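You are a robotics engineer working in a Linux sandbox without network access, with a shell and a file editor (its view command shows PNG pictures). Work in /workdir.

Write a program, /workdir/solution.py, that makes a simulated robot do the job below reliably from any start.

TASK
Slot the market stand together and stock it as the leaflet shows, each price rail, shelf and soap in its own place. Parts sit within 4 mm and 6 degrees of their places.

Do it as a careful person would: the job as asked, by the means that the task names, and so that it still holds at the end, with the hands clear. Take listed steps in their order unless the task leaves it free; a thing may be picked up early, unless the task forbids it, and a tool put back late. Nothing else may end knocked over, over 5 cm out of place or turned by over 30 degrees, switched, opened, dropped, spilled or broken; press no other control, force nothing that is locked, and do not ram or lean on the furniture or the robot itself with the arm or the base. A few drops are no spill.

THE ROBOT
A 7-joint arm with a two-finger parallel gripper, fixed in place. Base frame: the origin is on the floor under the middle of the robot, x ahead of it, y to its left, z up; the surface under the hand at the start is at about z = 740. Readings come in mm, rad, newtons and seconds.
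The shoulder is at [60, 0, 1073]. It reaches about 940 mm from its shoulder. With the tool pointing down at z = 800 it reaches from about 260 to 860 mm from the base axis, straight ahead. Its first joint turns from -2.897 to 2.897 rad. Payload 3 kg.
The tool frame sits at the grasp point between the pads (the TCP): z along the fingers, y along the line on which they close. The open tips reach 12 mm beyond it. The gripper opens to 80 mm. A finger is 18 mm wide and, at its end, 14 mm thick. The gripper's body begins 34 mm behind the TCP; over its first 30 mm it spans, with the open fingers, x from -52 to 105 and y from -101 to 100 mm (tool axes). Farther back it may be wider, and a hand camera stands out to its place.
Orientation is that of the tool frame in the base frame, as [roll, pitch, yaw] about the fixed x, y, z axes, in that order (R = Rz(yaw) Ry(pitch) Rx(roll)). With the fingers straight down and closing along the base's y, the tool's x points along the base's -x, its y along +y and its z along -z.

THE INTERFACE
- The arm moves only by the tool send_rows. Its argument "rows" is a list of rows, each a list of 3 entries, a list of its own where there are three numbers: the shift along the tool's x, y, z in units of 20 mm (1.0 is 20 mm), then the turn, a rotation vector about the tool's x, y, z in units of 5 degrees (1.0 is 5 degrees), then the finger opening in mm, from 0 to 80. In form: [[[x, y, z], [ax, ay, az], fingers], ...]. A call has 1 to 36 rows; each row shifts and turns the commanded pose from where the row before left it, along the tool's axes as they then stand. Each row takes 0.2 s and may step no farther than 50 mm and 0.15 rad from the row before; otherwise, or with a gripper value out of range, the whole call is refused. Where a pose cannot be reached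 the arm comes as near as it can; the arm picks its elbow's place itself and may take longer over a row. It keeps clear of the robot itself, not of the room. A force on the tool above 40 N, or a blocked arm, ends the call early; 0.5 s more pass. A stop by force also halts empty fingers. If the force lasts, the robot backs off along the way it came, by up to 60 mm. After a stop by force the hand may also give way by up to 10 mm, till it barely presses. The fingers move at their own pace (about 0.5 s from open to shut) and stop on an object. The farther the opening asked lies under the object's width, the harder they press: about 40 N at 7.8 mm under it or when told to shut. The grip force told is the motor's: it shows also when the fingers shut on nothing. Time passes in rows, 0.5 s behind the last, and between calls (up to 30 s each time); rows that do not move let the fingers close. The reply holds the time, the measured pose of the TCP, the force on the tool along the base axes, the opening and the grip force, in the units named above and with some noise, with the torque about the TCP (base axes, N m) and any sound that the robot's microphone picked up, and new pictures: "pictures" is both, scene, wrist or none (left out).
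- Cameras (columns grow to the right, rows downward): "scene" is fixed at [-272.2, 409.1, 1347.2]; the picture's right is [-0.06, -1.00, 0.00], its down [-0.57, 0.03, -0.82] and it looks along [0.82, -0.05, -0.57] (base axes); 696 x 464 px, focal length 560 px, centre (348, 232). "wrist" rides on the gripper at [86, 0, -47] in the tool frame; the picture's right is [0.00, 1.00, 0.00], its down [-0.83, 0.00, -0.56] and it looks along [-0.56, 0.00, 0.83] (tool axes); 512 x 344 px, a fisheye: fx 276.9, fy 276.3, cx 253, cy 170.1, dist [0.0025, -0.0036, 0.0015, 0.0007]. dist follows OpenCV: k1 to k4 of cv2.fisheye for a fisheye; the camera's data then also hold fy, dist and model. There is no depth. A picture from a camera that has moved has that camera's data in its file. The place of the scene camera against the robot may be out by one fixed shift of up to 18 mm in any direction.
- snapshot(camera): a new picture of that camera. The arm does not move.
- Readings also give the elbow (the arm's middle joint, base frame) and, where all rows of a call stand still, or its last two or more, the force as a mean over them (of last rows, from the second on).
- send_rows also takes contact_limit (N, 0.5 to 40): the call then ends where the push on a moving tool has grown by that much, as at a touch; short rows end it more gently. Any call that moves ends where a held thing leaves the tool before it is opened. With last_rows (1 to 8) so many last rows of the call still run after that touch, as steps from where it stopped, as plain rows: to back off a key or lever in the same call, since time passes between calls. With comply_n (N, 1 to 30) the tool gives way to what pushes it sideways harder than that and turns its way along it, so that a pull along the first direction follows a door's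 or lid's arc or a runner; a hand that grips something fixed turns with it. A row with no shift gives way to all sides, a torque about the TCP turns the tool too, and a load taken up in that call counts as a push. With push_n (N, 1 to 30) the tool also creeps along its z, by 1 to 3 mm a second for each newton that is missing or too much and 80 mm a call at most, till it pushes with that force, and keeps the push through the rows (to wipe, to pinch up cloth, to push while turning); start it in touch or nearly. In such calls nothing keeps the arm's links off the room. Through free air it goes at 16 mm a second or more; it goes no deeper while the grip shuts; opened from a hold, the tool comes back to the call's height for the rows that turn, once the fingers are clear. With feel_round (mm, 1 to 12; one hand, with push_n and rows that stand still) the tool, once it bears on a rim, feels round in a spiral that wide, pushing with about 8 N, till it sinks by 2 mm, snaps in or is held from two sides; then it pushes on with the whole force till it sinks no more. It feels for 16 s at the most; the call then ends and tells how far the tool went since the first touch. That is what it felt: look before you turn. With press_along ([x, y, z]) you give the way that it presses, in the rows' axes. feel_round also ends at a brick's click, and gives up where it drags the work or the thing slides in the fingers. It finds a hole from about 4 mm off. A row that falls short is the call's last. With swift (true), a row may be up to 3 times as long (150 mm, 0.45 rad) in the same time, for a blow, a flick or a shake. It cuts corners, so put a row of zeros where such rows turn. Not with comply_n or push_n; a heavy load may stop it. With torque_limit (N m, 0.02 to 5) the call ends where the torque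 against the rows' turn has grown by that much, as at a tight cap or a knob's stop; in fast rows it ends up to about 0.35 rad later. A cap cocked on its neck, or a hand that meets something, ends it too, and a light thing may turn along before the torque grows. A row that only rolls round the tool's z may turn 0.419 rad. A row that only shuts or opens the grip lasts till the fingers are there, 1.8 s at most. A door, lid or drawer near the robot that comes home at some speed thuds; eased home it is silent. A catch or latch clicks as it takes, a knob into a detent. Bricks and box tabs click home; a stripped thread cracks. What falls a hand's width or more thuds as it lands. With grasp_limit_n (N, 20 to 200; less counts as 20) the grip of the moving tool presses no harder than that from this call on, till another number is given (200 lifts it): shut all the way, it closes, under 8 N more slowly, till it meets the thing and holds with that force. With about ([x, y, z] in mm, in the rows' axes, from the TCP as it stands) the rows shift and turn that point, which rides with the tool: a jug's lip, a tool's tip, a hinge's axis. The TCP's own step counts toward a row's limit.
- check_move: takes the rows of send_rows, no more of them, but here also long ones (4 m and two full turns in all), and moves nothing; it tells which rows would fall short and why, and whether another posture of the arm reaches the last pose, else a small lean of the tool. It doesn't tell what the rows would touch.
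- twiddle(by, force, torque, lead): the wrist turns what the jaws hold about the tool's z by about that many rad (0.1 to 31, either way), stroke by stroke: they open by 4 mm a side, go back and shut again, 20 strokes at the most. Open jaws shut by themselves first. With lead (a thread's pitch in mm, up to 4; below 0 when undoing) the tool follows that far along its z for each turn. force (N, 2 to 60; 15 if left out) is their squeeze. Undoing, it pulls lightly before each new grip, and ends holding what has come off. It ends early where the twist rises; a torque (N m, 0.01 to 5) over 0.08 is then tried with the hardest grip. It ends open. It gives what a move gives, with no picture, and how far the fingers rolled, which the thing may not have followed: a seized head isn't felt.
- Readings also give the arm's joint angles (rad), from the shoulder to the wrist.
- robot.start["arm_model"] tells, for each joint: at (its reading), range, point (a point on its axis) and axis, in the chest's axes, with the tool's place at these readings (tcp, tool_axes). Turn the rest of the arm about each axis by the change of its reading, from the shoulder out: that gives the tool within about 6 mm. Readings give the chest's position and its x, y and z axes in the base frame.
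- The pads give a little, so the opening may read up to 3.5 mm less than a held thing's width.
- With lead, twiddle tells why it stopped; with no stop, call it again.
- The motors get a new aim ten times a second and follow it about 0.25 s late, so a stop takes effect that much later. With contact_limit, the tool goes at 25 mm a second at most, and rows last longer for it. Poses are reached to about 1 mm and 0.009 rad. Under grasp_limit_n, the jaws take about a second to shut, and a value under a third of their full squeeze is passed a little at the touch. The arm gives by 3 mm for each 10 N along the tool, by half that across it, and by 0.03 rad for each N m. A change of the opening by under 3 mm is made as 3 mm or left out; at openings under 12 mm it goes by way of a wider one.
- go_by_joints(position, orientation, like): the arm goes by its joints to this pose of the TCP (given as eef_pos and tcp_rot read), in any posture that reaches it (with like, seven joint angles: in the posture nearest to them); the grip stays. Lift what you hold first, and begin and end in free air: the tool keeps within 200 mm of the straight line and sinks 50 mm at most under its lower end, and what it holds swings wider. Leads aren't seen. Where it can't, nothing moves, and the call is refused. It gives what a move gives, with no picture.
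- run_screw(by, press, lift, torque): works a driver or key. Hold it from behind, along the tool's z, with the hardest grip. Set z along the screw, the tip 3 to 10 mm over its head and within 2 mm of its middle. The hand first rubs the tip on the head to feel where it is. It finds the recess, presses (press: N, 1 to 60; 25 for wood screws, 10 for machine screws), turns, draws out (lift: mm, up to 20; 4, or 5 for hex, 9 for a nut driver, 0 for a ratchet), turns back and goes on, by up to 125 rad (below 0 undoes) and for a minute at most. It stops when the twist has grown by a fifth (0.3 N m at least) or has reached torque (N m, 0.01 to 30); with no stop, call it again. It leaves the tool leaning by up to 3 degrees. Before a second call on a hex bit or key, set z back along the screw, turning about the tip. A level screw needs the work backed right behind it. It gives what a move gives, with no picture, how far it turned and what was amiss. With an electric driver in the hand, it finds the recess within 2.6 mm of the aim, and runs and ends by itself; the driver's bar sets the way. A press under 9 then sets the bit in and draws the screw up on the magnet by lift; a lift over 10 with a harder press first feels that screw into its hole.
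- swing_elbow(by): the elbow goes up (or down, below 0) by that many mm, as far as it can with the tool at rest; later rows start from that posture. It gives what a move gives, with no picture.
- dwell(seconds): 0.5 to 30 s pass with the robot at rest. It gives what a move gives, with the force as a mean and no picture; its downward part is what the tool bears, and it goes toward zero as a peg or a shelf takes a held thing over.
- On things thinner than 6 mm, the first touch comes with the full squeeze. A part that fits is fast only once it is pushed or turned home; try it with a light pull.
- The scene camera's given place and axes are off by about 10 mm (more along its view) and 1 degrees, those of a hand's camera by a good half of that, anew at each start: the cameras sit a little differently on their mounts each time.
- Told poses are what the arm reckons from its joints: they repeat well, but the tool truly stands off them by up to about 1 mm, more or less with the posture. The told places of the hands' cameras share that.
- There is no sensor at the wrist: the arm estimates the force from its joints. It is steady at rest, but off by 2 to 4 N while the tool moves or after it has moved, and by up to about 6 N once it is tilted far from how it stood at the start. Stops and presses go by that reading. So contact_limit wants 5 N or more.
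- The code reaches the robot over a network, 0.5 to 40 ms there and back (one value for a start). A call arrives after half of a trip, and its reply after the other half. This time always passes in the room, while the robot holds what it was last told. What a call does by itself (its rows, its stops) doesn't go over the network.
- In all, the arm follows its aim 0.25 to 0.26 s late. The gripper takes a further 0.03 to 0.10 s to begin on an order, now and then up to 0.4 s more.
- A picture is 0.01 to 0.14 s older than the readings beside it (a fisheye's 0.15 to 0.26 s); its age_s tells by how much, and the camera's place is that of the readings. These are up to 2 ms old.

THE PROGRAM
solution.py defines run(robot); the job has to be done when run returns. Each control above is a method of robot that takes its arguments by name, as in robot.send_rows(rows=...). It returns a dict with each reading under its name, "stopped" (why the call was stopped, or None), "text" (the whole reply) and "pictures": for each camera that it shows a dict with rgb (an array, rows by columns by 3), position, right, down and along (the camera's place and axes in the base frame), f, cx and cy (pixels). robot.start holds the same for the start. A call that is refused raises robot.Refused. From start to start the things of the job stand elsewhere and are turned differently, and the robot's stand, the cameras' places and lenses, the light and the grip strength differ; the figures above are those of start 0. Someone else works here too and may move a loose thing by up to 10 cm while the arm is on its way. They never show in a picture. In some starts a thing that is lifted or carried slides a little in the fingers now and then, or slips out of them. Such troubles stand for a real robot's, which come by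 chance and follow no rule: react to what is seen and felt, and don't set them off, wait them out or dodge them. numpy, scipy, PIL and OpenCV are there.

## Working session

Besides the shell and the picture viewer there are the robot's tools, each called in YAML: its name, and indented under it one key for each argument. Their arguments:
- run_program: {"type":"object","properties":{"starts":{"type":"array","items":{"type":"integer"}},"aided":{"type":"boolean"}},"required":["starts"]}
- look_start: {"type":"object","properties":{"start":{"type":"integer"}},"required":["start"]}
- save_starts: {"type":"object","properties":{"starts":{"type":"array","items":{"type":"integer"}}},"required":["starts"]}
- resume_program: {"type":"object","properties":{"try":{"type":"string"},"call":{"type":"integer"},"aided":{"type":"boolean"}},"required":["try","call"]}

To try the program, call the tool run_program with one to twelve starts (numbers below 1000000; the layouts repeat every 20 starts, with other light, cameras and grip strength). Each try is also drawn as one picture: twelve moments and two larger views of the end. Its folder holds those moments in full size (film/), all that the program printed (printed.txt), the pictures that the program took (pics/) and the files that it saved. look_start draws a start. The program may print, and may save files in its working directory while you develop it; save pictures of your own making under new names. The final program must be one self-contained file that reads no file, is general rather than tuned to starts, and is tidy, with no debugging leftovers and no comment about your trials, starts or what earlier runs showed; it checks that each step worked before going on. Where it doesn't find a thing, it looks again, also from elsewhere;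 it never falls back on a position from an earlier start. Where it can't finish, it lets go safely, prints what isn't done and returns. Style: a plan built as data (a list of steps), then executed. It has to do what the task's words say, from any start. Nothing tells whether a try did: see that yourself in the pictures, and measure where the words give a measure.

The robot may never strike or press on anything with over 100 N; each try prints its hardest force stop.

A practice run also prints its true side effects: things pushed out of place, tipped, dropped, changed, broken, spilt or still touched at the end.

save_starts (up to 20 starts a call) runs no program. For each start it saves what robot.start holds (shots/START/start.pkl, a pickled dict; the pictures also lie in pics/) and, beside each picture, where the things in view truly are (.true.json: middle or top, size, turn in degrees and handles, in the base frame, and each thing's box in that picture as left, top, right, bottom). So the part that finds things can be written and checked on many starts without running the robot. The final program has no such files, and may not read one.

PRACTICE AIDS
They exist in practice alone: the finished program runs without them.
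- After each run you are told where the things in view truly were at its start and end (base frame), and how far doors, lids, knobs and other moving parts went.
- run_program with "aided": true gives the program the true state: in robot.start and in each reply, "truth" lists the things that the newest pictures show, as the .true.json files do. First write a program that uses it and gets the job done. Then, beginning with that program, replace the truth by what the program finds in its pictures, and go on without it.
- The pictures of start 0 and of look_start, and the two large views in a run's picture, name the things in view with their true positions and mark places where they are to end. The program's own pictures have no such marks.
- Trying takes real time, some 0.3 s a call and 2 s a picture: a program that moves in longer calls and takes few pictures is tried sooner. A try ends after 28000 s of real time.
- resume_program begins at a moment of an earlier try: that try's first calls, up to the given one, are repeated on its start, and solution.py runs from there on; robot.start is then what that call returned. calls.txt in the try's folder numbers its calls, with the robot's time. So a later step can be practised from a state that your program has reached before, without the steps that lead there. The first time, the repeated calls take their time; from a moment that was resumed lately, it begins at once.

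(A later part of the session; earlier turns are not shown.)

```bash
cd /workdir; cat src/e_arm.py; sed -n 1,175p src/f_bench.py
```

```text
# ---------------------------------------------------------------- the arm

SHOULDER = np.array([60.0, 0.0, 1073.0])
DOWN = pose(pitch=180)
CAMERA_AT, CAMERA_DIP = np.array([86.0, 0.0, -47.0]), 55.8
FINGER_TIP, UPPER_ARM, FOREARM = 12.0, 327.0, 393.0
FOREARM_SHAPE = Shape([(-52, -52, -52), (52, 52, 330)], NO_EDGES)
LINE_OF_SIGHT = Shape([[(30, -8, -28), (52, 8, -12)], [(52, -8, -42), (75, 8, -26)]], NO_EDGES)
WRIST_SHAPE = Shape([[(-5, -60, -35), (165, 165, 35)], [(15, -40, -55), (145, 145, 55)]], NO_EDGES)


def hand_pose(point, heading, lean=0.0):
    """The tool at a point, its camera facing along `heading`, its body leaning to the camera's side."""
    return pose(*point, yaw=heading, pitch=-lean) @ DOWN


def lean_of(tool):
    return float(np.degrees(np.arccos(max(-1.0, min(1.0, -tool[2, 2])))))


def bearing_of(point):
    return float(np.degrees(np.arctan2(point[1] - SHOULDER[1], point[0] - SHOULDER[0])))


def toward_robot(T, step=90):
    """A thing's pose, turned by steps until its y axis points most nearly away from the robot."""
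    return T @ pose(yaw=step * np.round(wrap(bearing_of(T[:3, 3]) - 90 - yaw_of(T)) / step))


def wrist_of(T):
    """For a tool pose, the middle of the wrist and the wrist's turn."""
    x, y, _ = (SHOULDER - T[:3, 3]) @ T[:3, :3]
    turn = np.arctan2(y, x)
    return apply(T, (88 * np.cos(turn), 88 * np.sin(turn), -207)), np.degrees(turn)


def forearm_slope(wrist):
    """How steeply the forearm rises from the wrist to the elbow, in degrees."""
    stretch = np.linalg.norm(wrist - SHOULDER)
    bend = np.arccos(np.clip((stretch ** 2 + FOREARM ** 2 - UPPER_ARM ** 2) / (2 * stretch * FOREARM), -1, 1))
    return np.degrees(bend + np.arcsin((SHOULDER[2] - wrist[2]) / stretch))


def arm_links(T):
    """For a tool pose, the shapes and poses of the forearm and of the wrist, which bulges to the left."""
    wrist, turn = wrist_of(T)
    return [(FOREARM_SHAPE, pose(*wrist, bearing_of(wrist), forearm_slope(wrist) - 90)),
            (WRIST_SHAPE, T @ pose(0, 0, -207, turn))]


def reach_margin(T):
    """How far a tool pose lies within the arm's reach and its wrist's turn and bend, in mm or degrees."""
    wrist, turn = wrist_of(T)
    stretch = np.linalg.norm(wrist - SHOULDER)
    outward = np.degrees(np.arctan2(T[:2, 2] @ unit((wrist - SHOULDER)[:2]), -T[2, 2]))
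    bend = 78 - forearm_slope(wrist) - outward
    return float(min(715 - stretch, stretch - 235, 152 - abs(wrap(turn - 45)), 2 * (bend + 24)))


def to_polar(T):
    """Radius, bearing and height, the heading against the bearing, pitch and roll."""
    roll, pitch, yaw = Rotation.from_matrix((T @ DOWN)[:3, :3]).as_euler("xyz", degrees=True)
    bearing = bearing_of(T[:3, 3])
    radius = np.linalg.norm((T[:3, 3] - SHOULDER)[:2])
    return np.array([radius, bearing, T[2, 3], wrap(yaw - bearing - 45) + 45, pitch, roll])


def from_polar(radius, bearing, z, spin, pitch, roll):
    return pose(*SHOULDER[:2], 0, bearing) @ pose(radius, 0, z, spin, pitch, roll) @ DOWN


def within_reach(polar):
    """The same polar pose, drawn in or pushed out for as far as that helps the arm to reach it."""
    def margin(polar):
        return min(3.0, reach_margin(from_polar(*polar)))

    for step in np.outer((-8, 8), np.eye(6)[0]) if margin(polar) < 3 else ():
        while margin(polar + step) > margin(polar) + 0.8:
            polar = polar + step
    return polar


def polar_steps(a, b, step=30.0):
    """Polar poses from one to another, with both ends."""
    change = abs(b - a)
    length = np.linalg.norm([change[0], np.radians(change[1]) * max(a[0], b[0]), change[2]])
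    turn = np.linalg.norm([abs(b[1] + b[3] - a[1] - a[3]), change[4], change[5]])
    return np.linspace(a, b, int(max(length / step, turn / (step / 5))) + 2)


def nearest_reached(T):
    return from_polar(*within_reach(to_polar(T)))


class Trouble(Exception):
    """Something didn't go as planned."""


class Arm:
    def __init__(self, robot):
        self.robot, self.reading, self.opening = robot, robot.start, 80.0
        self.least_opening = -np.inf      # below this the fingers have lost what they held

    @property
    def tool(self):
        return pose(*self.reading["eef_pos"], *np.degrees(self.reading["tcp_rot"])[::-1])

    @property
    def empty(self):
        return self.reading["opening"] < self.least_opening

    def follow(self, poses, pause=0, **limits):
        """Pass through the poses; False if something stopped the arm."""
        poses = [self.tool, *(T for ends in zip([self.tool, *poses], poses) for T in strides(*ends, 45, 8))]
        steps = [untwist(inv(a) @ b) for a, b in zip(poses, poses[1:])] + [np.zeros(6)] * pause
        rows = [[(s[:3] / 20).tolist(), (np.degrees(s[3:]) / 5).tolist(), float(self.opening)] for s in steps]
        for first in range(0, len(rows), 36):
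            try:
                self.reading = self.robot.send_rows(rows=rows[first:first + 36], pictures="none", **limits)
            except self.robot.Refused as refusal:
                raise Trouble(f"a move was refused: {refusal}") from refusal
            if self.empty:
                raise Trouble("it has slipped out of the fingers")
            if self.reading["stopped"]:
                return False
        if rows and "push_n" not in limits and gap(self.tool, poses[-1]) > 12:
            raise Trouble("the arm fell short")
        return True

    @property
    def twisted(self):
        """Whether the elbow or the wrist has wandered to one side."""
        return max(abs(self.reading["joint angles"][2]), abs(self.reading["joint angles"][4]) / 1.5) > 0.7

    def untwist_at(self, goal):
        """Go to a pose in free air with the elbow up and the wrist straight."""
        like = [float(np.radians(bearing_of(goal[:3, 3]))), 0.0, 0.0, 2.1, 0.0, 1.0, 0.0]
        place, angles = goal[:3, 3].tolist(), Rotation.from_matrix(goal[:3, :3]).as_euler("xyz").tolist()
        with suppress(self.robot.Refused):
            self.reading = self.robot.go_by_joints(position=place, orientation=angles, like=like)

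    def line(self, goal, step=25.0, pause=1, **limits):
        return self.follow(strides(self.tool, goal, step, 6), pause, **limits)

    def settle(self, goal):
        """Go to a pose nearby and take up what the joints leave over; False if something is in the way."""
        for _ in range(4):
            if gap(self.tool, goal) < 0.25 and turn_between(self.tool, goal) < 0.1:
                break
            if not self.line(goal, 5.0, contact_limit=12.0):
                return False
        return True

    def feel(self, goal, step=2.0, force=8.0):
        """Go slowly until something is touched; True if nothing was."""
        return self.line(goal, step, 0, contact_limit=force)

    def feel_round(self):
        """Press down gently and circle until what is held sinks in."""
        self.follow([], 3, push_n=12, feel_round=4, press_along=(-UP @ self.tool[:3, :3]).tolist())

    def rise(self, height, step=12.0):
        return self.line(nearest_reached(raised(self.tool, height)), step)

    def back_off(self, distance):
        return self.line(nearest_reached(backed(self.tool, distance)), 12.0)

    def grip(self, opening, force=200.0):
        """Move the fingers; gives the opening that they reach."""
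        self.opening, self.least_opening = opening, -np.inf
        self.follow([], 1, grasp_limit_n=force)
        self.follow([], 3)
        return self.reading["opening"]


# ---------------------------------------------------------------- the table and what stands on it

TABLE = 740.0
REST_HEIGHT = {"panel": RACK_FLOOR, "rail": RACK_FLOOR, "sign": RACK_FLOOR, "shelf": 14.0, "leaflet": 45.0}
GOODS = ("candle", "soap", "tin")
LEAST_SCORE = {"base": 1.0, "shelf": 0.7, "rail": 0.55, "sign": 0.55}
KIT = ["panel pair", "sign", *(f"{ware} rail" for ware in POCKETS), "candle shelf", "soap shelf", "tin shelf",
       *(f"{colour} soap" for colour in SOAPS), *["candle"] * 2, *["tin"] * 3]
RESTING = spread_of(4, 4, 0.3, 0.1, 0.1, 4)
LEANING = spread_of(4, 4, 3, 3, 3, 4)
ASTRAY = spread_of(14, 14, 0, 0, 0, 4)
SLOT_RACK = Shape([(-120, -15, 0), (120, 15, 12)], NO_EDGES)
BAR_RACK = Shape([[(-76, -40, 0), (-64, 40, 13)], [(-64, -10, 0), (64, 10, 4)], [(64, -40, 0), (76, 40, 13)]], NO_EDGES)
RACKS = {"pair": Shape([(-48, -100, 0), (48, 100, 20)], NO_EDGES), "rail": SLOT_RACK, "sign": SLOT_RACK,
         "shelf": BAR_RACK}


class Bench:
    """What is known of the table, and the looks and moves that rest on that."""

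    def __init__(self, robot):
        self.robot, self.arm = robot, Arm(robot)
        self.mount, self.scene_mount, self.table = np.zeros(6), np.zeros(6), TABLE
        self.tint = self.outline = self.base = self.panel_rack = None
        self.things, self.missing = [], list(KIT)
        self.slots = []                               # emptied ones of the racks, each with its x along it
        self.aim, self.shunned = None, []             # the tool pose now aimed at, and those that brought trouble
        self.close_views = {}                         # of the thing that has just been found again
        self.held = self.hold = self.grasp = None     # the thing in the hand, its pose in the tool frame, the grip

    def besides(self, *these):
        return [thing for thing in self.things if thing not in these and thing is not self.held]

    def on_table(self, spots, margin=-25.0):
        return (spots @ self.outline.equations[:, :2].T + self.outline.equations[:, 2]).max(-1) < -margin

    def floor_in(self, view):
        """True in the pixels that look past the table."""
        pixels = np.moveaxis(np.indices(view.rgb.shape[:2])[::-1], 0, -1)
        return ~self.on_table(view.on_level(pixels, self.table)[..., :2], 0)

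    def room(self, shape, T, *but, floor=0.0):
        """The room between a shape at T and the table or anything on it."""
        return min(shape.lowest(T) - self.table - floor, clearance(shape, T, self.besides(*but)))

    def arm_room(self, tool, opening, *but, floor=0.0):
        return min(self.room(hand_shape(round(opening)), tool, *but, floor=floor),
                   *(clearance(shape, T, self.besides(*but)) for shape, T in arm_links(tool)))

    def hand_room(self, tool, floor=0.0):
        """The room round the arm and what it holds, with the tool at that pose."""
        room = self.arm_room(tool, self.arm.reading["opening"], floor=floor)
        return min(room, self.room(self.held.shape, tool @ self.hold, floor=floor)) if self.held else room

    def goods_top(self):
        """The height of the tallest of the goods that are still on the table."""
        kinds = [*self.missing, *(thing.kind for thing in self.besides() if thing.seat is None)]
        return max((SHAPES[kind].high[2] for kind in kinds if kind.split()[-1] in GOODS), default=0.0)

    def grip_depth(self):
        """How far the held part can slide before it leaves the fingers."""
        return FINGER_TIP - apply(self.hold, self.held.shape.skin)[:, 2].min() if self.held else 0.0

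    def clear_height(self, polar, need, floor):
        """The least height, from that of a polar pose up, at which the hand has the room that it needs."""
        for z in polar[2] + np.arange(0, 330, 10):
            if self.hand_room(from_polar(*within_reach(np.r_[polar[:2], z, polar[3:]])), floor) >= need:
                break
        return z

    def travel(self, goal):
        """Go to a tool pose round the robot, as low as keeps clear of everything, also of moved goods.

        A shelf first comes straight toward the robot, so that it needn't be lifted over the posts.
        """
        a, b = to_polar(self.arm.tool), to_polar(goal)
        start = np.r_[a[:2], b[2], a[3:]]
        way = polar_steps(start, b)
        if self.held and self.held.family == "shelf" and a[0] > b[0] + 30:
            corner = np.r_[b[0], start[1:]]
            way = np.vstack([polar_steps(start, corner)[:-1], polar_steps(corner, b)])
        way[:, 2] = min(a[2], b[2]) if self.held else np.linspace(a[2], b[2], len(way))
        ramp, floor = 6 * np.arange(len(way)) - 1, self.goods_top() * (gap(self.arm.tool, goal) > 90)
        needs = np.minimum(self.hand_room(self.arm.tool) + ramp, self.hand_room(goal) + ramp[::-1])
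        needs = needs.clip(max=np.clip(self.grip_depth(), 18, 28))
        z = np.r_[a[2], [self.clear_height(polar, need, floor) for polar, need in zip(way[1:-1], needs[1:])], b[2]]
        z = np.minimum(np.maximum.accumulate(z), np.maximum.accumulate(z[::-1])[::-1])
        way[:, 2] = maximum_filter1d(z, 3)
        corners = [a, *map(within_reach, [way[0], *way, way[-1]]), b]
        path = [from_polar(*within_reach(polar))
                for ends in zip(corners, corners[1:]) for polar in polar_steps(*ends, 33)[1:]]
        if not self.arm.follow([*path[:-1], goal, goal]):
            raise Trouble(f"the arm was {self.arm.reading['stopped']}")

    def straighten_arm(self):
        """Bring a wandered elbow back, at a place where this barely moves the hand."""
        if self.arm.twisted:
            goal = from_polar(490, to_polar(self.arm.tool)[1], TABLE + 390, 0, 0, 0)
            with suppress(Trouble):
                self.travel(goal)
            self.arm.untwist_at(goal)

    def scene(self, shot=None):
        view = View(shot or self.robot.snapshot(camera="scene")["pictures"]["scene"], self.scene_mount, self.arm.tool)
        classify(view, table_tint([view]))
        return view

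    def picture(self):
        self.arm.follow([], 2)
        shot = self.robot.snapshot(camera="wrist")["pictures"]["wrist"]
        view = View(shot, self.mount, self.arm.tool, self.arm.reading["opening"])
        if self.tint is not None:
            classify(view, self.tint)
        return view

    def open_view(self):
        if self.arm.opening < 80 and not self.held:
            self.arm.grip(80)
        return self.picture()

    def look_at(self, point, turn=0.0, dip=65.0, distance=280.0):
        """Take a picture of a point, from the robot's side or `turn` degrees round from it."""
        for flatter, farther, share in sorted(itertools.product((0, 10, -10, 20), (0, 50, 110), (1, 0.5, 0)),
                                              key=lambda c: abs(c[0]) * 4 + c[1] - 150 * c[2]):
            heading = bearing_of(point) + turn * share
            T = hand_pose((0, 0, 0), heading, CAMERA_DIP - dip + flatter)
            eye = apply(pose(*point, heading, dip - flatter), (-distance - farther, 0, 0))
            T = shifted(T, eye - apply(T, CAMERA_AT))
            if reach_margin(T) > 0 and self.hand_room(T) > 20:
                self.travel(T)
                break
        return self.open_view()

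    def look_down(self, radius, bearing):
        """A picture from high above the table."""
        self.travel(from_polar(*within_reach(np.array([radius, bearing, TABLE + 350, 0, 14, 0]))))
        return self.open_view()

    def rest(self, kind):
        family = kind.split()[-1]
        return pose(z=self.table + REST_HEIGHT.get(family, 0.0), roll=60.0 if family == "leaflet" else 0.0)

    def candidates(self, kind, views, margin=-25.0):
        corners = self.outline.points[self.outline.vertices]
        rest, low, high = self.rest(kind), corners.min(0) + margin, corners.max(0) - margin
        found = search(views, SHAPES[kind], rest, low, high, lambda spots: self.on_table(spots, margin))
        return [(score, T) for score, T in found if score > LEAST_SCORE.get(kind.split()[-1], 0.4)]

    def spot(self, kind, views):
        """The pose of a thing that is none of the known ones; else None."""
        shape, others, best = SHAPES[kind], self.besides(), (0.0, None)
        solid = [t for t in others if t.family != "rack" or kind.split()[-1] not in REST_HEIGHT]
        for score, T in self.candidates(kind, views):
            racks = self.rack_of(kind, T) if T[2, 3] > self.table + 2 else []
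            fit = fit_widely(views, shape, T, RESTING, ASTRAY * (shape.radius > 50), others + racks)
            if fit.share > 0.7 and fit.good and clearance(shape, fit.T, solid) > -2.5 and score + fit.share > best[0]:
                best = score + fit.share, fit.T
        return best[1]

    def survey(self):
        """Look the table over, calibrate the hand camera and find everything."""
        scene = self.scene(self.robot.start["pictures"]["scene"])
        spots = scene.on_level(np.argwhere(bluish(scene.smooth))[:, ::-1], TABLE) - SHOULDER
        spots = spots[np.linalg.norm(spots[:, :2], axis=1) < 850]
        bearing = np.mean(np.percentile(np.degrees(np.arctan2(spots[:, 1], spots[:, 0])), (1, 99))) if len(spots) else 0
        self.arm.line(raised(self.arm.tool, TABLE + 350 - self.arm.tool[2, 3]))
        views = []
        for turns in ((30, 0, -30), (-60, 60), (90, -90)):
            views += [self.look_down(540, bearing + turn) for turn in turns]
            self.learn_table(views)
            fits = max((base_fits(views, T, 0) for _, T in self.candidates("base", views)), key=proof, default=[])
            if proof(fits) > 80 and self.calibrate_on(best_of(fits).T, views):
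                break
        else:
            raise Trouble("the base can't be made out")
```

```bash
cd /workdir/dev; cat ed.py; cat t87.py; cat t80.py; cat tq.sh; cat mkresume.py; ls /workdir; ls /workdir/* -d | head -30
```

```text
def path(f): return '/workdir/'+(f if '.' in f else f'src/{f}.py')
def sub(f,a,b,n=1):
    f=path(f); s=open(f).read(); assert s.count(a)>=1,(f,a); open(f,'w').write(s.replace(a,b,n))
def cut(f,a,b,new):
    """replace from the start of a up to (not including) b; b None = end of file"""
    f=path(f); s=open(f).read(); i=s.index(a); j=len(s) if b is None else s.index(b,i+1); open(f,'w').write(s[:i]+new+s[j:])
from state import *
import time
def load(run,kind):
    G=Log(run); b=rebuild(G); b.missing=[]; th=next(t for t in b.things if t.kind==kind and t.seat is None); th.level=bool(abs(th.T[2,:3]).max()>0.999)
    b.slots=[upright(T,b.table+RACK_FLOOR)@pose(yaw=90*(k=='panel')) for k,T,_,_ in G.L['survey'] if k.split()[-1] in('rail','sign','panel') and not any(t.kind==k and gap(t.T,T)<10 for t in b.things)]
    return b,th
if __name__=='__main__':
  for a in sys.argv[1:]:
    run,kind=a.split(':'); b,th=load(run,kind.replace('_',' ')); t0=time.time()
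    P=Place(b,th,th.T); gs=all_grips(th.kind); print(a,len(gs),len(b.slots))
    ok=[g for g in gs if P.way(g)[0]<np.inf]
    for g in ok: print('  ',round(g.cost+P.way(g)[0]),g.width,desc(g.T).round(),'lean',round(lean_of(P.way(g)[1]@g.T)))
    later,seat=b.in_its_turn(th)
    spots=[Place(b,th,T,spare=1.5,tip=tip_for(th,T)) for T in b.free_spots(th)]
    good=[s for s in spots if ok and link(P,s,ok)]
    print('  spots',len(spots),'reached',len(good),[desc(s.T).round().astype(int).tolist() for s in good[:8]],round(time.time()-t0))
from t60 import *
import dry as D
def timed(name):
    f=getattr(Builder,name)
    def g(s,*a,**k):
        t0=time.time(); r=f(s,*a,**k)
        if time.time()-t0>1: print('  ',name,getattr(a[0],'kind',''),len(a[1]) if name=='shift' else '',r,round(time.time()-t0),desc(a[0].T).round() if hasattr(a[0],'T') else '',flush=True)
        return r
    setattr(Builder,name,g)
for n in ('shift','clear_way','attempt'): timed(n)
for run in sys.argv[1:]:
    G=Log(run); b=rebuild(G); b.missing=[]; b.slots=[]
    print(run,[(s.kind) for s in b.to_do()],flush=True)
    for t in b.loose(ENTRY): t.level=bool(abs(t.T[2,:3]).max()>0.999)
    t0=time.time(); print(D.dry(b),round(time.time()-t0),flush=True)
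#!/bin/bash
# condensed trace
/workdir/dev/tr.sh $1 $2 $3 ${4:-150} | grep -v "fit#.*stand\|straighten_arm\|-> shift False\|-> clear_way False\|shift .* [0-9] grips\|-> sits True\|-> lower True\|-> shift True" | awk '{if ($3 ~ /^fit#/ && prev ~ /^fit#/ && $1==p1) next; prev=$3; p1=$1; $2=""; print}'
"""python mkresume.py RUN 'lost kind' x y UNTIL [unseat kinds...] -> resume.py (state from the run's final log)"""
from state import *
import base64
G=Log(sys.argv[1]); L=G.L
L['things']=[(L['survey'][i] if t[0] in sys.argv[6:] else t) for i,t in enumerate(L['things'])]
S=dict(things=[(k,T.tolist(),None if seat is None else seat.tolist(),None if bx is None else bx.tolist()) for k,T,seat,bx in L['things']],mount=L['mount'].tolist(),scene_mount=L['scene_mount'].tolist(),tint=L['tint'].tolist(),table=float(L['table']),outline=L['outline'].tolist(),
  slots=[(T@pose(0,0,0,90*(k=='panel'))).tolist() for k,T,_,_ in L['survey'] if k.split()[-1] in('rail','sign','panel')],lost=sys.argv[2],at=[float(x) for x in sys.argv[3:5]],until=int(sys.argv[5]))
open('resume.py','w').write(f'''
_S={S!r}
def _run(robot):
    b=Builder(robot); b.mount[:]=_S['mount']; b.scene_mount[:]=_S['scene_mount']; b.tint=np.array(_S['tint']); b.table=_S['table']; b.outline=ConvexHull(_S['outline']); b.missing=[]
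    for k,T,seat,bx in _S['things']:
        b.things.append(Thing(k,SHAPES[k] if k!='rack' else RACKS['pair' if np.max(bx,(0,1))[0]<50 else 'shelf' if np.max(bx,(0,1))[0]<80 else 'rail'],np.array(T),None if seat is None else np.array(seat)))
    b.panel_rack=next(t for t in b.things if t.kind=='rack' and t.shape.high[2]==20); b.base=b.things[0]; b.plan=make_plan(('tin','soap','candle'),SOAPS); b.slots=[np.array(T) for T in _S['slots']]
    for s in b.plan:
        for t in b.things:
            if t.kind==s.kind and t.seat is not None and gap(t.seat,s.seat)<1: s.thing=t
    if 'experiment' in globals(): b.arm.opening=robot.start['opening']; experiment(b); b.carry_out(); return b.withdraw()
    lost=min((t for t in b.things if t.kind==_S['lost'] and t.seat is None),key=lambda t:t.level); lost.T=pose(*_S['at'],b.table)
    b.arm.opening=robot.start['opening']; att=b.attempt
    def attempt(step):
        if b.plan.index(step)>=_S['until']: raise SystemError('until')
        att(step)
    b.attempt=attempt
    try: b.find_again(lost)
    except Trouble as e: print(e)
    b.carry_out(); b.withdraw()
''')
dev
pics
runs
shots
solution.py
src
start0
v
/workdir/dev
/workdir/pics
/workdir/runs
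/workdir/shots
/workdir/solution.py
/workdir/src
/workdir/start0
/workdir/v
```

```bash
cd /workdir/dev; ls ../runs | tail -14; cat tr.sh; ./tq.sh 027_119 340 480 190
```

```text
026_start111
026_start112
026_start113
026_start114
027_start115
027_start116
027_start117
027_start118
027_start119
027_start120
027_start121
027_start122
027_start123
027_start124
#!/bin/bash
# tr.sh RUN from to : trace lines between call numbers
awk -v a=$2 -v b=$3 '{s=$1; gsub(/\[/,"",s); if (s+0>=a && s+0<=b) print}' /workdir/runs/$1*/trace.txt | sed -E 's/ +/ /g; s/\[ /[/g; s/-0\. /0 /g; s/([0-9])\. /\1 /g; s/\.\]/]/g; s/share //; s/moved //' | cut -c1-${4:-140}awk: fatal: cannot open file `/workdir/runs/027_119*/trace.txt' for reading: No such file or directory
```

```bash
cd /workdir/dev; ./tq.sh 027_start119 330 480 190
```

```text
[333  feel free end-goal [-0.4 -0.1 1.2] F [1.4, -1.1, 0.2]
[334  feel free end-goal [0 0 0.4] F [0.2, 0.9, -0.7]
[335  attempt soap shelf
[335  take soap shelf 5.1 grip[0 -18 18 0 0 180] [349.8 742.6 754.3 0 0 -41.3]->[521.6 507.1 836.1 0 0 -40.5]
[342  fit#62 soap shelf [v59] 0.98 n 261 [-1.3 1.2 0.1 0 0.1 0.9]
[345  fit#63 soap shelf [v59,v60] 0.98 n 474 [0 -0.2 0.1 0.1 0 0 ]
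[347  feel free end-goal [0.1 -0.4 -0.8] F [2.0, 0.7, -0.7]
[353  grip (0, 200) -> 13.1 35.9 F [2.1, -0.6, -0.1]
[354  insert soap shelf [0 -13 96 0 0 0]
[354  INJECT ('soap shelf', 0.85) 15 20
[356  PRINT soap shelf: it has slipped out of the fingers
[356  recover
[359  find_again soap shelf
[370  fit#64 soap shelf [v61,v62,v63] 0.86 n 724 [0 0 0 -0.1 0 0 ]
[379  fit#66 soap shelf [v64,v65,v66] 0.88 n 750 [0 0 0 0 0 0]
[379  attempt soap shelf
[379  clear_way soap shelf [521.6 507.1 836.1 0 0 -40.5] 2 grips
[379  shift soap shelf 169 grips
[379  take soap shelf 23.4 grip[102 0 16 0 30 0] [505.4 539.2 818.5 18.9 -26.1 152.9]->[637.2 212.9 753.1 0 0 -46.5]
[384  fit#69 soap shelf [v64,v65,v66,v67] 0.86 n 845 [-0.1 0.2 -0.3 0 0 0 ]
[387  fit#70 soap shelf [v64,v65,v66,v67,v68] 0.87 n 959 [-0.1 0.1 -0.2 0 0 0 ]
[389  feel free end-goal [0.1 0 -0.1] F [2.2, -0.8, 0.3]
[395  grip (0, 200) -> 49.6 35.8 F [2.5, -0.2, -0.6]
[396  set_down [637.2 212.9 753.1 0 0 -46.5]
[397  !! stopped in row 26: the force on the tool passed its limit at 82 N (the readings are from after the stop); the commanded pose is now the measured one | stops so far: 1, the hard
[397  PRINT soap shelf: the arm was stopped in row 26: the force on the tool passed its limit at 82 N (the readings are from after the stop); the commanded pose is now the measured one
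[397  recover
[398  put_back
[398  set_down [637.2 212.9 753.1 0 0 133.5]
[402  fit#71 soap shelf HELD [v69,v70] 0.99 n 146 [2.7 0.6 0.1 0.1 -4.7 0.1]
[403  feel TOUCH end-goal [2.3 -3.6 39.8] F [2.9, -2.6, 1.8]
[407  fit#72 soap shelf HELD [v71,v72] 0.97 n 145 [0.2 0 0.1 0.1 -1.4 0 ]
[407  lower [637.2 212.9 753.1 0 0 133.5] 4.0
[409  -> lower False
[410  feel TOUCH end-goal [1.9 -1.9 39.9] F [2.0, -1.2, 1.4]
[414  fit#73 soap shelf HELD [v73,v74] 0.97 n 148 [0.6 -0.4 -0.4 0.1 -1.5 0 ]
[414  lower [637.2 212.9 753.1 0 0 133.5] 4.0
[416  -> lower False
[416  PRINT soap shelf: the soap shelf has shifted in the fingers
[416  recover
[417  put_back
[417  lay_down
[418  feel TOUCH end-goal [0.5 0.4 61.3] F [3.1, 0.7, 2.0]
[423  find_again soap shelf
[434  fit#74 soap shelf [v75,v76,v77] 0.94 n 882 [0 0 0 0 0.1 0 ]
[443  fit#77 soap shelf [v78,v79,v80] 0.93 n 865 [0 0 0 0 -0.1 0 ]
[443  attempt soap shelf
[443  take soap shelf 4.2 grip[0 -18 18 0 0 180] [635.9 214.2 781.4 0.6 13.7 -45.9]->[521.6 507.1 836.1 0 0 -40.5]
[448  fit#80 soap shelf [v78,v79,v80,v81] 0.92 n 1096 [0.3 0.1 0.1 0.2 0.6 0.2]
[451  fit#81 soap shelf [v78,v79,v80,v81,v82] 0.88 n 1249 [0.1 -0.1 0.3 0 0.1 0.1]
[453  feel free end-goal [0.3 0.3 -0.6] F [0.1, 0.7, -0.3]
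[459  grip (0, 200) -> 13.1 35.4 F [2.4, 1.7, 0.1]
[460  insert soap shelf [0 -13 96 0 0 0]
[464  fit#82 soap shelf HELD [v83,v84] 0.91 n 261 [1 0.7 0.1 -0.2 -0.9 0.2]
[464  find_stand
[468  !! stopped in row 5: the held thing left the tool; the commanded pose is now the measured one | heard: thud stops so far: 1, the hardest at 82 N stopped in row 5: the held thing l
[468  PRINT soap shelf: it has slipped out of the fingers
[468  recover
[469  !! None | heard: thud, thud stops so far: 1, the hardest at 82 N
[471  find_again soap shelf
```

```bash
cd /workdir/dev; python show.py 027_start119 s=1 c=3 v69 v70 v72 v75 v78 v79; grep -n "take\|set_down" ../runs/027_start119/trace.txt | head -40 | cut -c1-200
```

```text
17:[46 118s]  take panel 5.8 grip[  0.  39. 128.   0. -28.  90.] [737.2 450.3 744.4  -0.   -0.  -37.6]->[459.6 580.2 745.1   0.    0.  -40.6]
38:[87 183s]  take panel 5.1 grip[  0.  39. 128.   0. -28.  90.] [778.4 418.6 744.4  -0.   -0.  -37.6]->[604.1 455.1 745.1   0.    0.  -40.3]
63:[127 232s]     take sign 5.9 grip[-44.   0.  58.   0. -20.   0.] [685.1 258.2 744.3   0.    0.  133.6]->[776.1 458.2 760.1   0.    0.   52.4]
69:[144 257s]     set_down [776.1 458.2 760.1   0.    0.   52.4]
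80:[162 278s]  take tin rail 7.2 grip[-37.   0.  24.   0.  -0.   0.] [637.2 212.9 744.2  -0.    0.  133.5]->[477.4 454.8 762.1   0.    0.  139.7]
100:[202 331s]  take soap rail 5.2 grip[-37.   0.  24.   0.  -0.   0.] [661.  235.6 744.2   0.   -0.  133.5]->[511.6 494.9 802.1   0.    0.  139.7]
123:[242 386s]  take candle rail 5.2 grip[-37.   0.  24.   0.  -0.   0.] [613.3 190.2 743.9  -0.   -0.1 133.5]->[545.2 534.6 842.1   0.    0.  139.6]
146:[282 442s]  take tin shelf 9.3 grip[  0. -21.  18.   0.  -0. 180.] [346.  738.6 754.8   0.1  -0.  -41.3]->[488.4 467.4 796.1   0.    0.  -40.5]
173:[335 524s]  take soap shelf 5.1 grip[  0. -18.  18.   0.  -0. 180.] [349.8 742.6 754.3   0.   -0.  -41.3]->[521.6 507.1 836.1   0.    0.  -40.5]
195:[379 608s]   take soap shelf 23.4 grip[102.   0.  16.   0.  30.   0.] [505.4 539.2 818.5  18.9 -26.1 152.9]->[637.2 212.9 753.1   0.    0.  -46.5]
201:[396 651s]   set_down [637.2 212.9 753.1   0.    0.  -46.5]
206:[398 658s]   set_down [637.2 212.9 753.1   0.    0.  133.5]
229:[443 737s]  take soap shelf 4.2 grip[  0. -18.  18.   0.  -0. 180.] [635.9 214.2 781.4   0.6  13.7 -45.9]->[521.6 507.1 836.1   0.    0.  -40.5]
378:[722 1545s]   take soap shelf 18.4 grip[ 85.   0.  13.   0.  -0. 180.] [523.6 399.5 800.1   2.3   0.5 -43.5]->[637.2 212.9 753.1   0.    0.  -46.5]
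```

View /workdir/v/show.png

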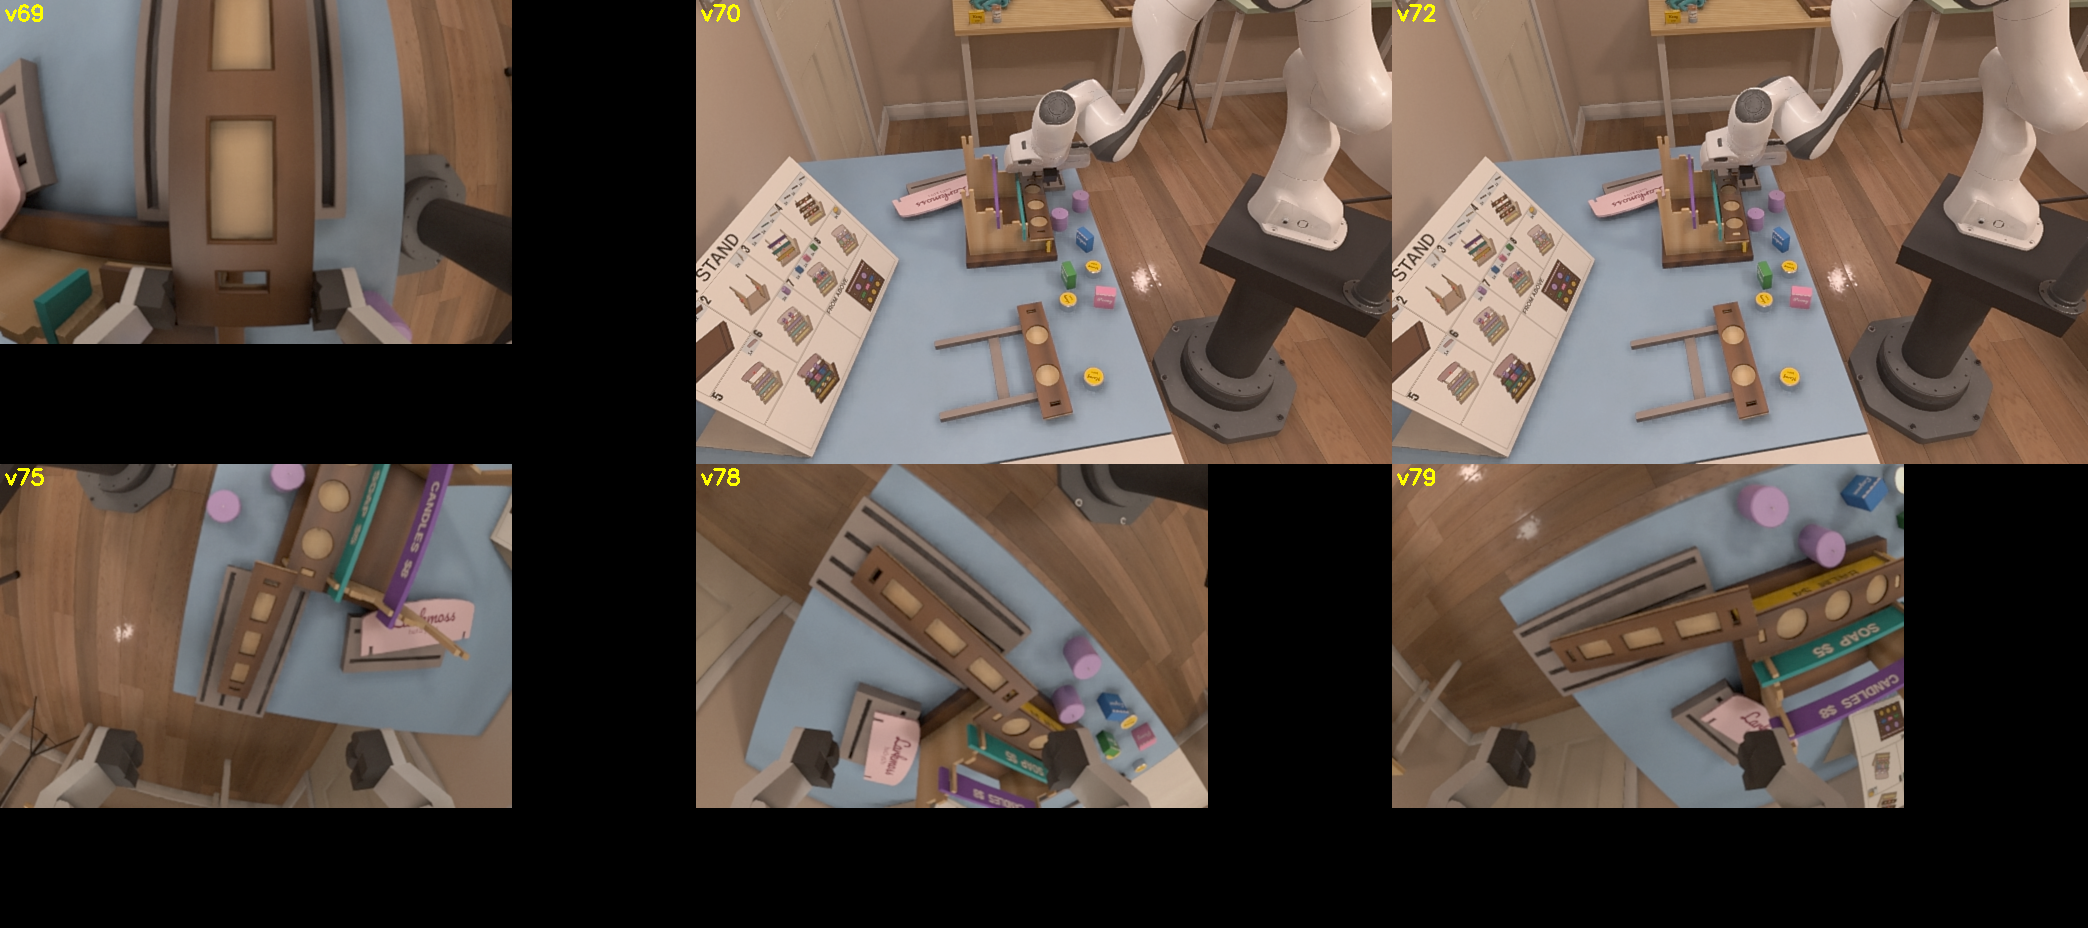

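```bash
cd /workdir/dev; cat state.py; cat t49.py | head -40; sed -n 1,80p hook.py; grep -n "^ *39[5-9]\|^ *40[0-3]" ../runs/027_start119/calls.txt | cut -c1-260
```

```text
"""Rebuild a Builder from a run's final log."""
import sys; sys.path.insert(0,'/workdir/dev')
from show import *
def rack_shape(bx): w=bx[:,1,0].max(); return RACKS['pair' if w<50 else 'shelf' if w<80 else 'rail']
class R: start={'eef_pos':[400,300,1000],'tcp_rot':[np.pi,0,np.pi],'opening':80}
def rebuild(G,key='things'):
    b=Builder(R); L=G.L; b.table=L['table']; b.tint=L['tint']; b.mount=G.mount; b.outline=ConvexHull(L['outline'])
    prev=None
    for k,T,seat,bx in L[key]:
        sh=SHAPES[k] if k!='rack' else rack_shape(bx)
        b.things.append(Thing(k,sh,T,seat))
    b.panel_rack=next((t for t in b.things if t.kind=='rack' and t.shape.high[2]==20),None); b.base=b.things[0]; b.plan=make_plan(('tin','soap','candle'),SOAPS)
    for s in b.plan:
        for t in b.things:
            if t.kind==s.kind and t.seat is not None and gap(t.seat,s.seat)<1: s.thing=t
    return b
def plot(b,extra=(),name='/workdir/v/show.png'):
    im=np.full((900,900,3),255,np.uint8); c=b.base.T[:2,3]
    def px(p): return np.c_[450-(p[:,1]-c[1])*.75,450-(p[:,0]-c[0])*.75].astype(np.int32)
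    cv2.polylines(im,[px(b.outline.points[b.outline.vertices])],True,(200,100,0),1)
    cv2.circle(im,tuple(px(SHOULDER[None])[0]),int(804*.75),(0,200,0),1)
    for t,col in [(t,(0,0,0)) for t in b.things]+[(t,(0,0,255)) for t in extra]:
        for u in px(apply(t.T,t.shape.skin)): cv2.circle(im,tuple(u),0,col,-1)
        if t.kind not in('rack','hand'): cv2.putText(im,t.kind,tuple(px(t.middle[None])[0]),0,0.4,(255,0,0),1)
    cv2.imwrite(name,im)
"""Offline check of travel(): row sizes, room and height along each carry.  python t49.py RUN..."""
from state import *
import time
class Fake:
    class Refused(Exception): pass
    def __init__(s,b): s.b=b; s.T=hand_pose((400,300,1090),40); s.stat=[]
    def reading(s):
        return dict(eef_pos=s.T[:3,3].tolist(),tcp_rot=Rotation.from_matrix(s.T[:3,:3]).as_euler('xyz').tolist(),opening=s.b.arm.opening,stopped=None)
    def send_rows(s,rows,**k):
        for r in rows:
            d=np.r_[np.array(r[0])*20,np.radians(np.array(r[1])*5)]
            if np.linalg.norm(d[:3])>50 or np.linalg.norm(d[3:])>.15: print('TOO LONG',d.round(2))
            T=s.T@twist(d)
            for u in (.5,1):
                M=s.T@twist(u*d); s.stat.append((s.b.hand_room(M),M[2,3],reach_margin(M),s.b.on_table(M[:2,3],0)))
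            s.T=T
        return s.reading()
def go(b,f,goal,tag):
    f.stat=[]; t0=time.time(); r0=b.hand_room(f.T); b.travel(goal); st=np.array(f.stat)
    return f"{tag}:n{len(st)//2} room{r0:.0f}/{st[:,0].min():.0f}/{st[-1,0]:.0f} z{st[:,1].max()-740:.0f} rm{st[:,2].min():.0f}{'' if st[:,3].all() else ' OFF'} {time.time()-t0:.1f}s"
for run in sys.argv[1:]:
    G=Log(run); b=rebuild(G,'survey'); b.missing=[]; f=Fake(b); b.arm.robot=f; b.arm.reading=f.reading(); log=[]
    def take(thing,move):
        grip=move.grip; thing.T=move.start
        hovers=[nearest_reached(raised(backed(thing.T@grip.T,back),up)) for back,up in ((85,0),(32,50),(32,25))]
        a=go(b,f,max(hovers,key=lambda tool:min(b.hand_room(tool),6)),'to')
        if thing.level and b.in_slot(thing.shape,thing.T): b.slots.append(upright(thing.T,b.table+RACK_FLOOR)@pose(yaw=90*(thing.kind=='panel')))
        f.T=nearest_reached(raised(thing.T@grip.T,30)); b.arm.opening=grip.width; b.arm.reading=f.reading(); b.held,b.hold,b.grasp=thing,inv(grip.T),grip; b._a=a
    def put(T,h):
        th=b.held; c=go(b,f,nearest_reached(raised(T@inv(b.hold),h)),'carry'); print(f'  {th.kind:13}',b._a,'|',c)
        f.T=nearest_reached(raised(backed(T@inv(b.hold),20),25)); b.held=None; b.arm.opening=80; b.arm.reading=f.reading(); th.T=T
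    b.take=take; b.set_down=lambda spot:put(spot,49); b.insert=lambda step,seat:put(b.base.T@seat,ENTRY[b.held.family]+50)
    b.check=lambda *a:None; b.look_at=lambda *a:None
    b.measure=lambda *a:True; b.measure_stand=lambda *a:True; b.find_kit=lambda *a:None; b.drag=lambda *a:None; b.find_again=lambda *a:None
    print(run)
    for i in range(40):
        if not b.to_do(): break
        b.attempt(b.to_do()[0])


# ======== dev hook (not in the final program)
import pickle, time, traceback, functools, io, warnings; warnings.filterwarnings('ignore', 'Gimbal')
np.set_printoptions(precision=2, suppress=True, linewidth=200)
_LOG = {'views': [], 'fits': [], 'calls': []}
_OUT = io.StringIO(); _B = [None]; _DEPTH = [0]; _BRIEF = []
def P(*a):
    t = _B[0].arm.reading.get('time_s', 0) if _B[0] else 0
    print(f'[{len(_LOG["calls"])} {t:.0f}s]' + ' ' * _DEPTH[0], *a, file=_OUT)
def _d(T): return np.r_[T[:3, 3], Rotation.from_matrix(T[:3, :3]).as_euler('xyz', degrees=True)]
def _short(a):
    if isinstance(a, (Thing, Step)): return a.kind
    if isinstance(a, Move): return f'{a.cost:.1f} {_short(a.grip)} {_short(a.start)}->{_short(a.end)}'
    if isinstance(a, (list, tuple)) and len(a) and isinstance(a[0], Grip): return f'{len(a)} grips'
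    if isinstance(a, Grip): return 'grip' + str(_d(a.T @ DOWN).round())
    if isinstance(a, np.ndarray) and a.shape == (4, 4): return str(_d(a).round(1))
    if isinstance(a, View): return f'v{a.n}'
    if isinstance(a, (list, tuple)): return '[' + ','.join(_short(x) for x in a[:8]) + ']'
    return str(a)
def _trace(cls, name):
    f = getattr(cls, name)
    @functools.wraps(f)
    def g(self, *a, **k):
        name != 'hover' and P(name, *map(_short, a)); _DEPTH[0] += 1
        try: r = f(self, *a, **k)
        finally: _DEPTH[0] -= 1
        if r is not None: P(' ->', name, _short(r))
        return r
    setattr(cls, name, g)
for _n in TRACE:
    if hasattr(Builder, _n): _trace(Builder, _n)
_fit = fit_widely
def fit_widely(views, shape, T, sigma, span, others=(), about=None):
    r = _fit(views, shape, T, sigma, span, others, about)
    if _B[0].plan or len(shape.boxes) == 1 and not shape.paint:
        name = next((n for n, s in SHAPES.items() if s is shape), 'stand')
        hand = np.allclose(views[0].tool, np.eye(4))
        piv = pivot_of(shape, T) if about is None else about; D = inv(piv) @ r.T @ inv(T) @ piv
        P(f'fit#{len(_LOG["fits"])}', name, 'HELD' if hand else '', _short(views), f'share {r.share:.2f} n {r.count} moved', _d(D).round(1))
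        _LOG['fits'].append(dict(name=name, views=[v.n for v in views], hand=hand, T0=T, T=r.T, sigma=sigma, span=span, k=dict(about=about), share=r.share, D=_d(D),
                                 shape=(shape.boxes, shape.edges.astype(np.float32)) if name == 'stand' else None, others=[(o.kind, o.T.copy(), o.shape.boxes) for o in others]))
    return r
_SHOTS = open('shots.pkl', 'wb')
def _keep(shot):
    at = _SHOTS.tell(); pickle.dump(dict(shot), _SHOTS); _SHOTS.flush(); return {'at': at, 'model': shot.get('model')}
_scene = Bench.scene
def _scene2(self, shot=None):
    v = _scene(self, shot); v.n = len(_LOG['views']); _LOG['views'].append((_keep(shot or self.robot.shot), v.tool, v.opening, len(_LOG['calls']))); return v
Bench.scene = _scene2
_round = Arm.feel_round
def _round2(self):
    t0 = self.tool; s0 = self.reading['time_s']; _round(self)
    P('ROUND', (self.tool - t0)[:3, 3].round(1), 'rot', round(turn_between(self.tool, t0), 1), f"{self.reading['time_s'] - s0:.0f}s", str(self.reading['stopped'])[17:70])
Arm.feel_round = _round2
_pic = Bench.picture
def _picture(self):
    v = _pic(self); v.n = len(_LOG['views']); _LOG['views'].append((_keep(self.robot.shot), v.tool, v.opening, len(_LOG['calls']))); return v
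Bench.picture = _picture
_feel = Arm.feel
def _feel2(self, goal, *a, **k):
    t0 = self.tool; r = _feel(self, goal, *a, **k)
    P('feel free' if r else 'feel TOUCH', 'end-goal', (self.tool[:3, 3] - goal[:3, 3]).round(1), 'F', self.reading['force']); return r
Arm.feel = _feel2
_grip = Arm.grip
def _grip2(self, *a, **k):
    r = _grip(self, *a, **k)
    if a[0] == 0: P('grip', a, '->', r, self.reading['finger_force'], 'F', self.reading['force'])
    return r
Arm.grip = _grip2
class _Proxy:
    def __init__(s, r): s.r = r; s.start = r.start; s.Refused = r.Refused
    def __getattr__(s, n):
        def call(**k):
            r = getattr(s.r, n)(**k)
            _LOG['calls'].append((n, k, {x: y for x, y in r.items() if x != 'pictures'}))
            if n == 'snapshot':
                s.shot = dict(r['pictures'][k['camera']])
            else:
                txt = r.get('text', '')
395:395 648.9 s send_rows
396:396 650.8 s send_rows
397:397 656.9 s send_rows
398:398 658.4 s send_rows
399:399 666.5 s send_rows
400:400 667.4 s send_rows
401:401 667.4 s snapshot
402:402 667.5 s snapshot
403:403 669.1 s send_rows
```

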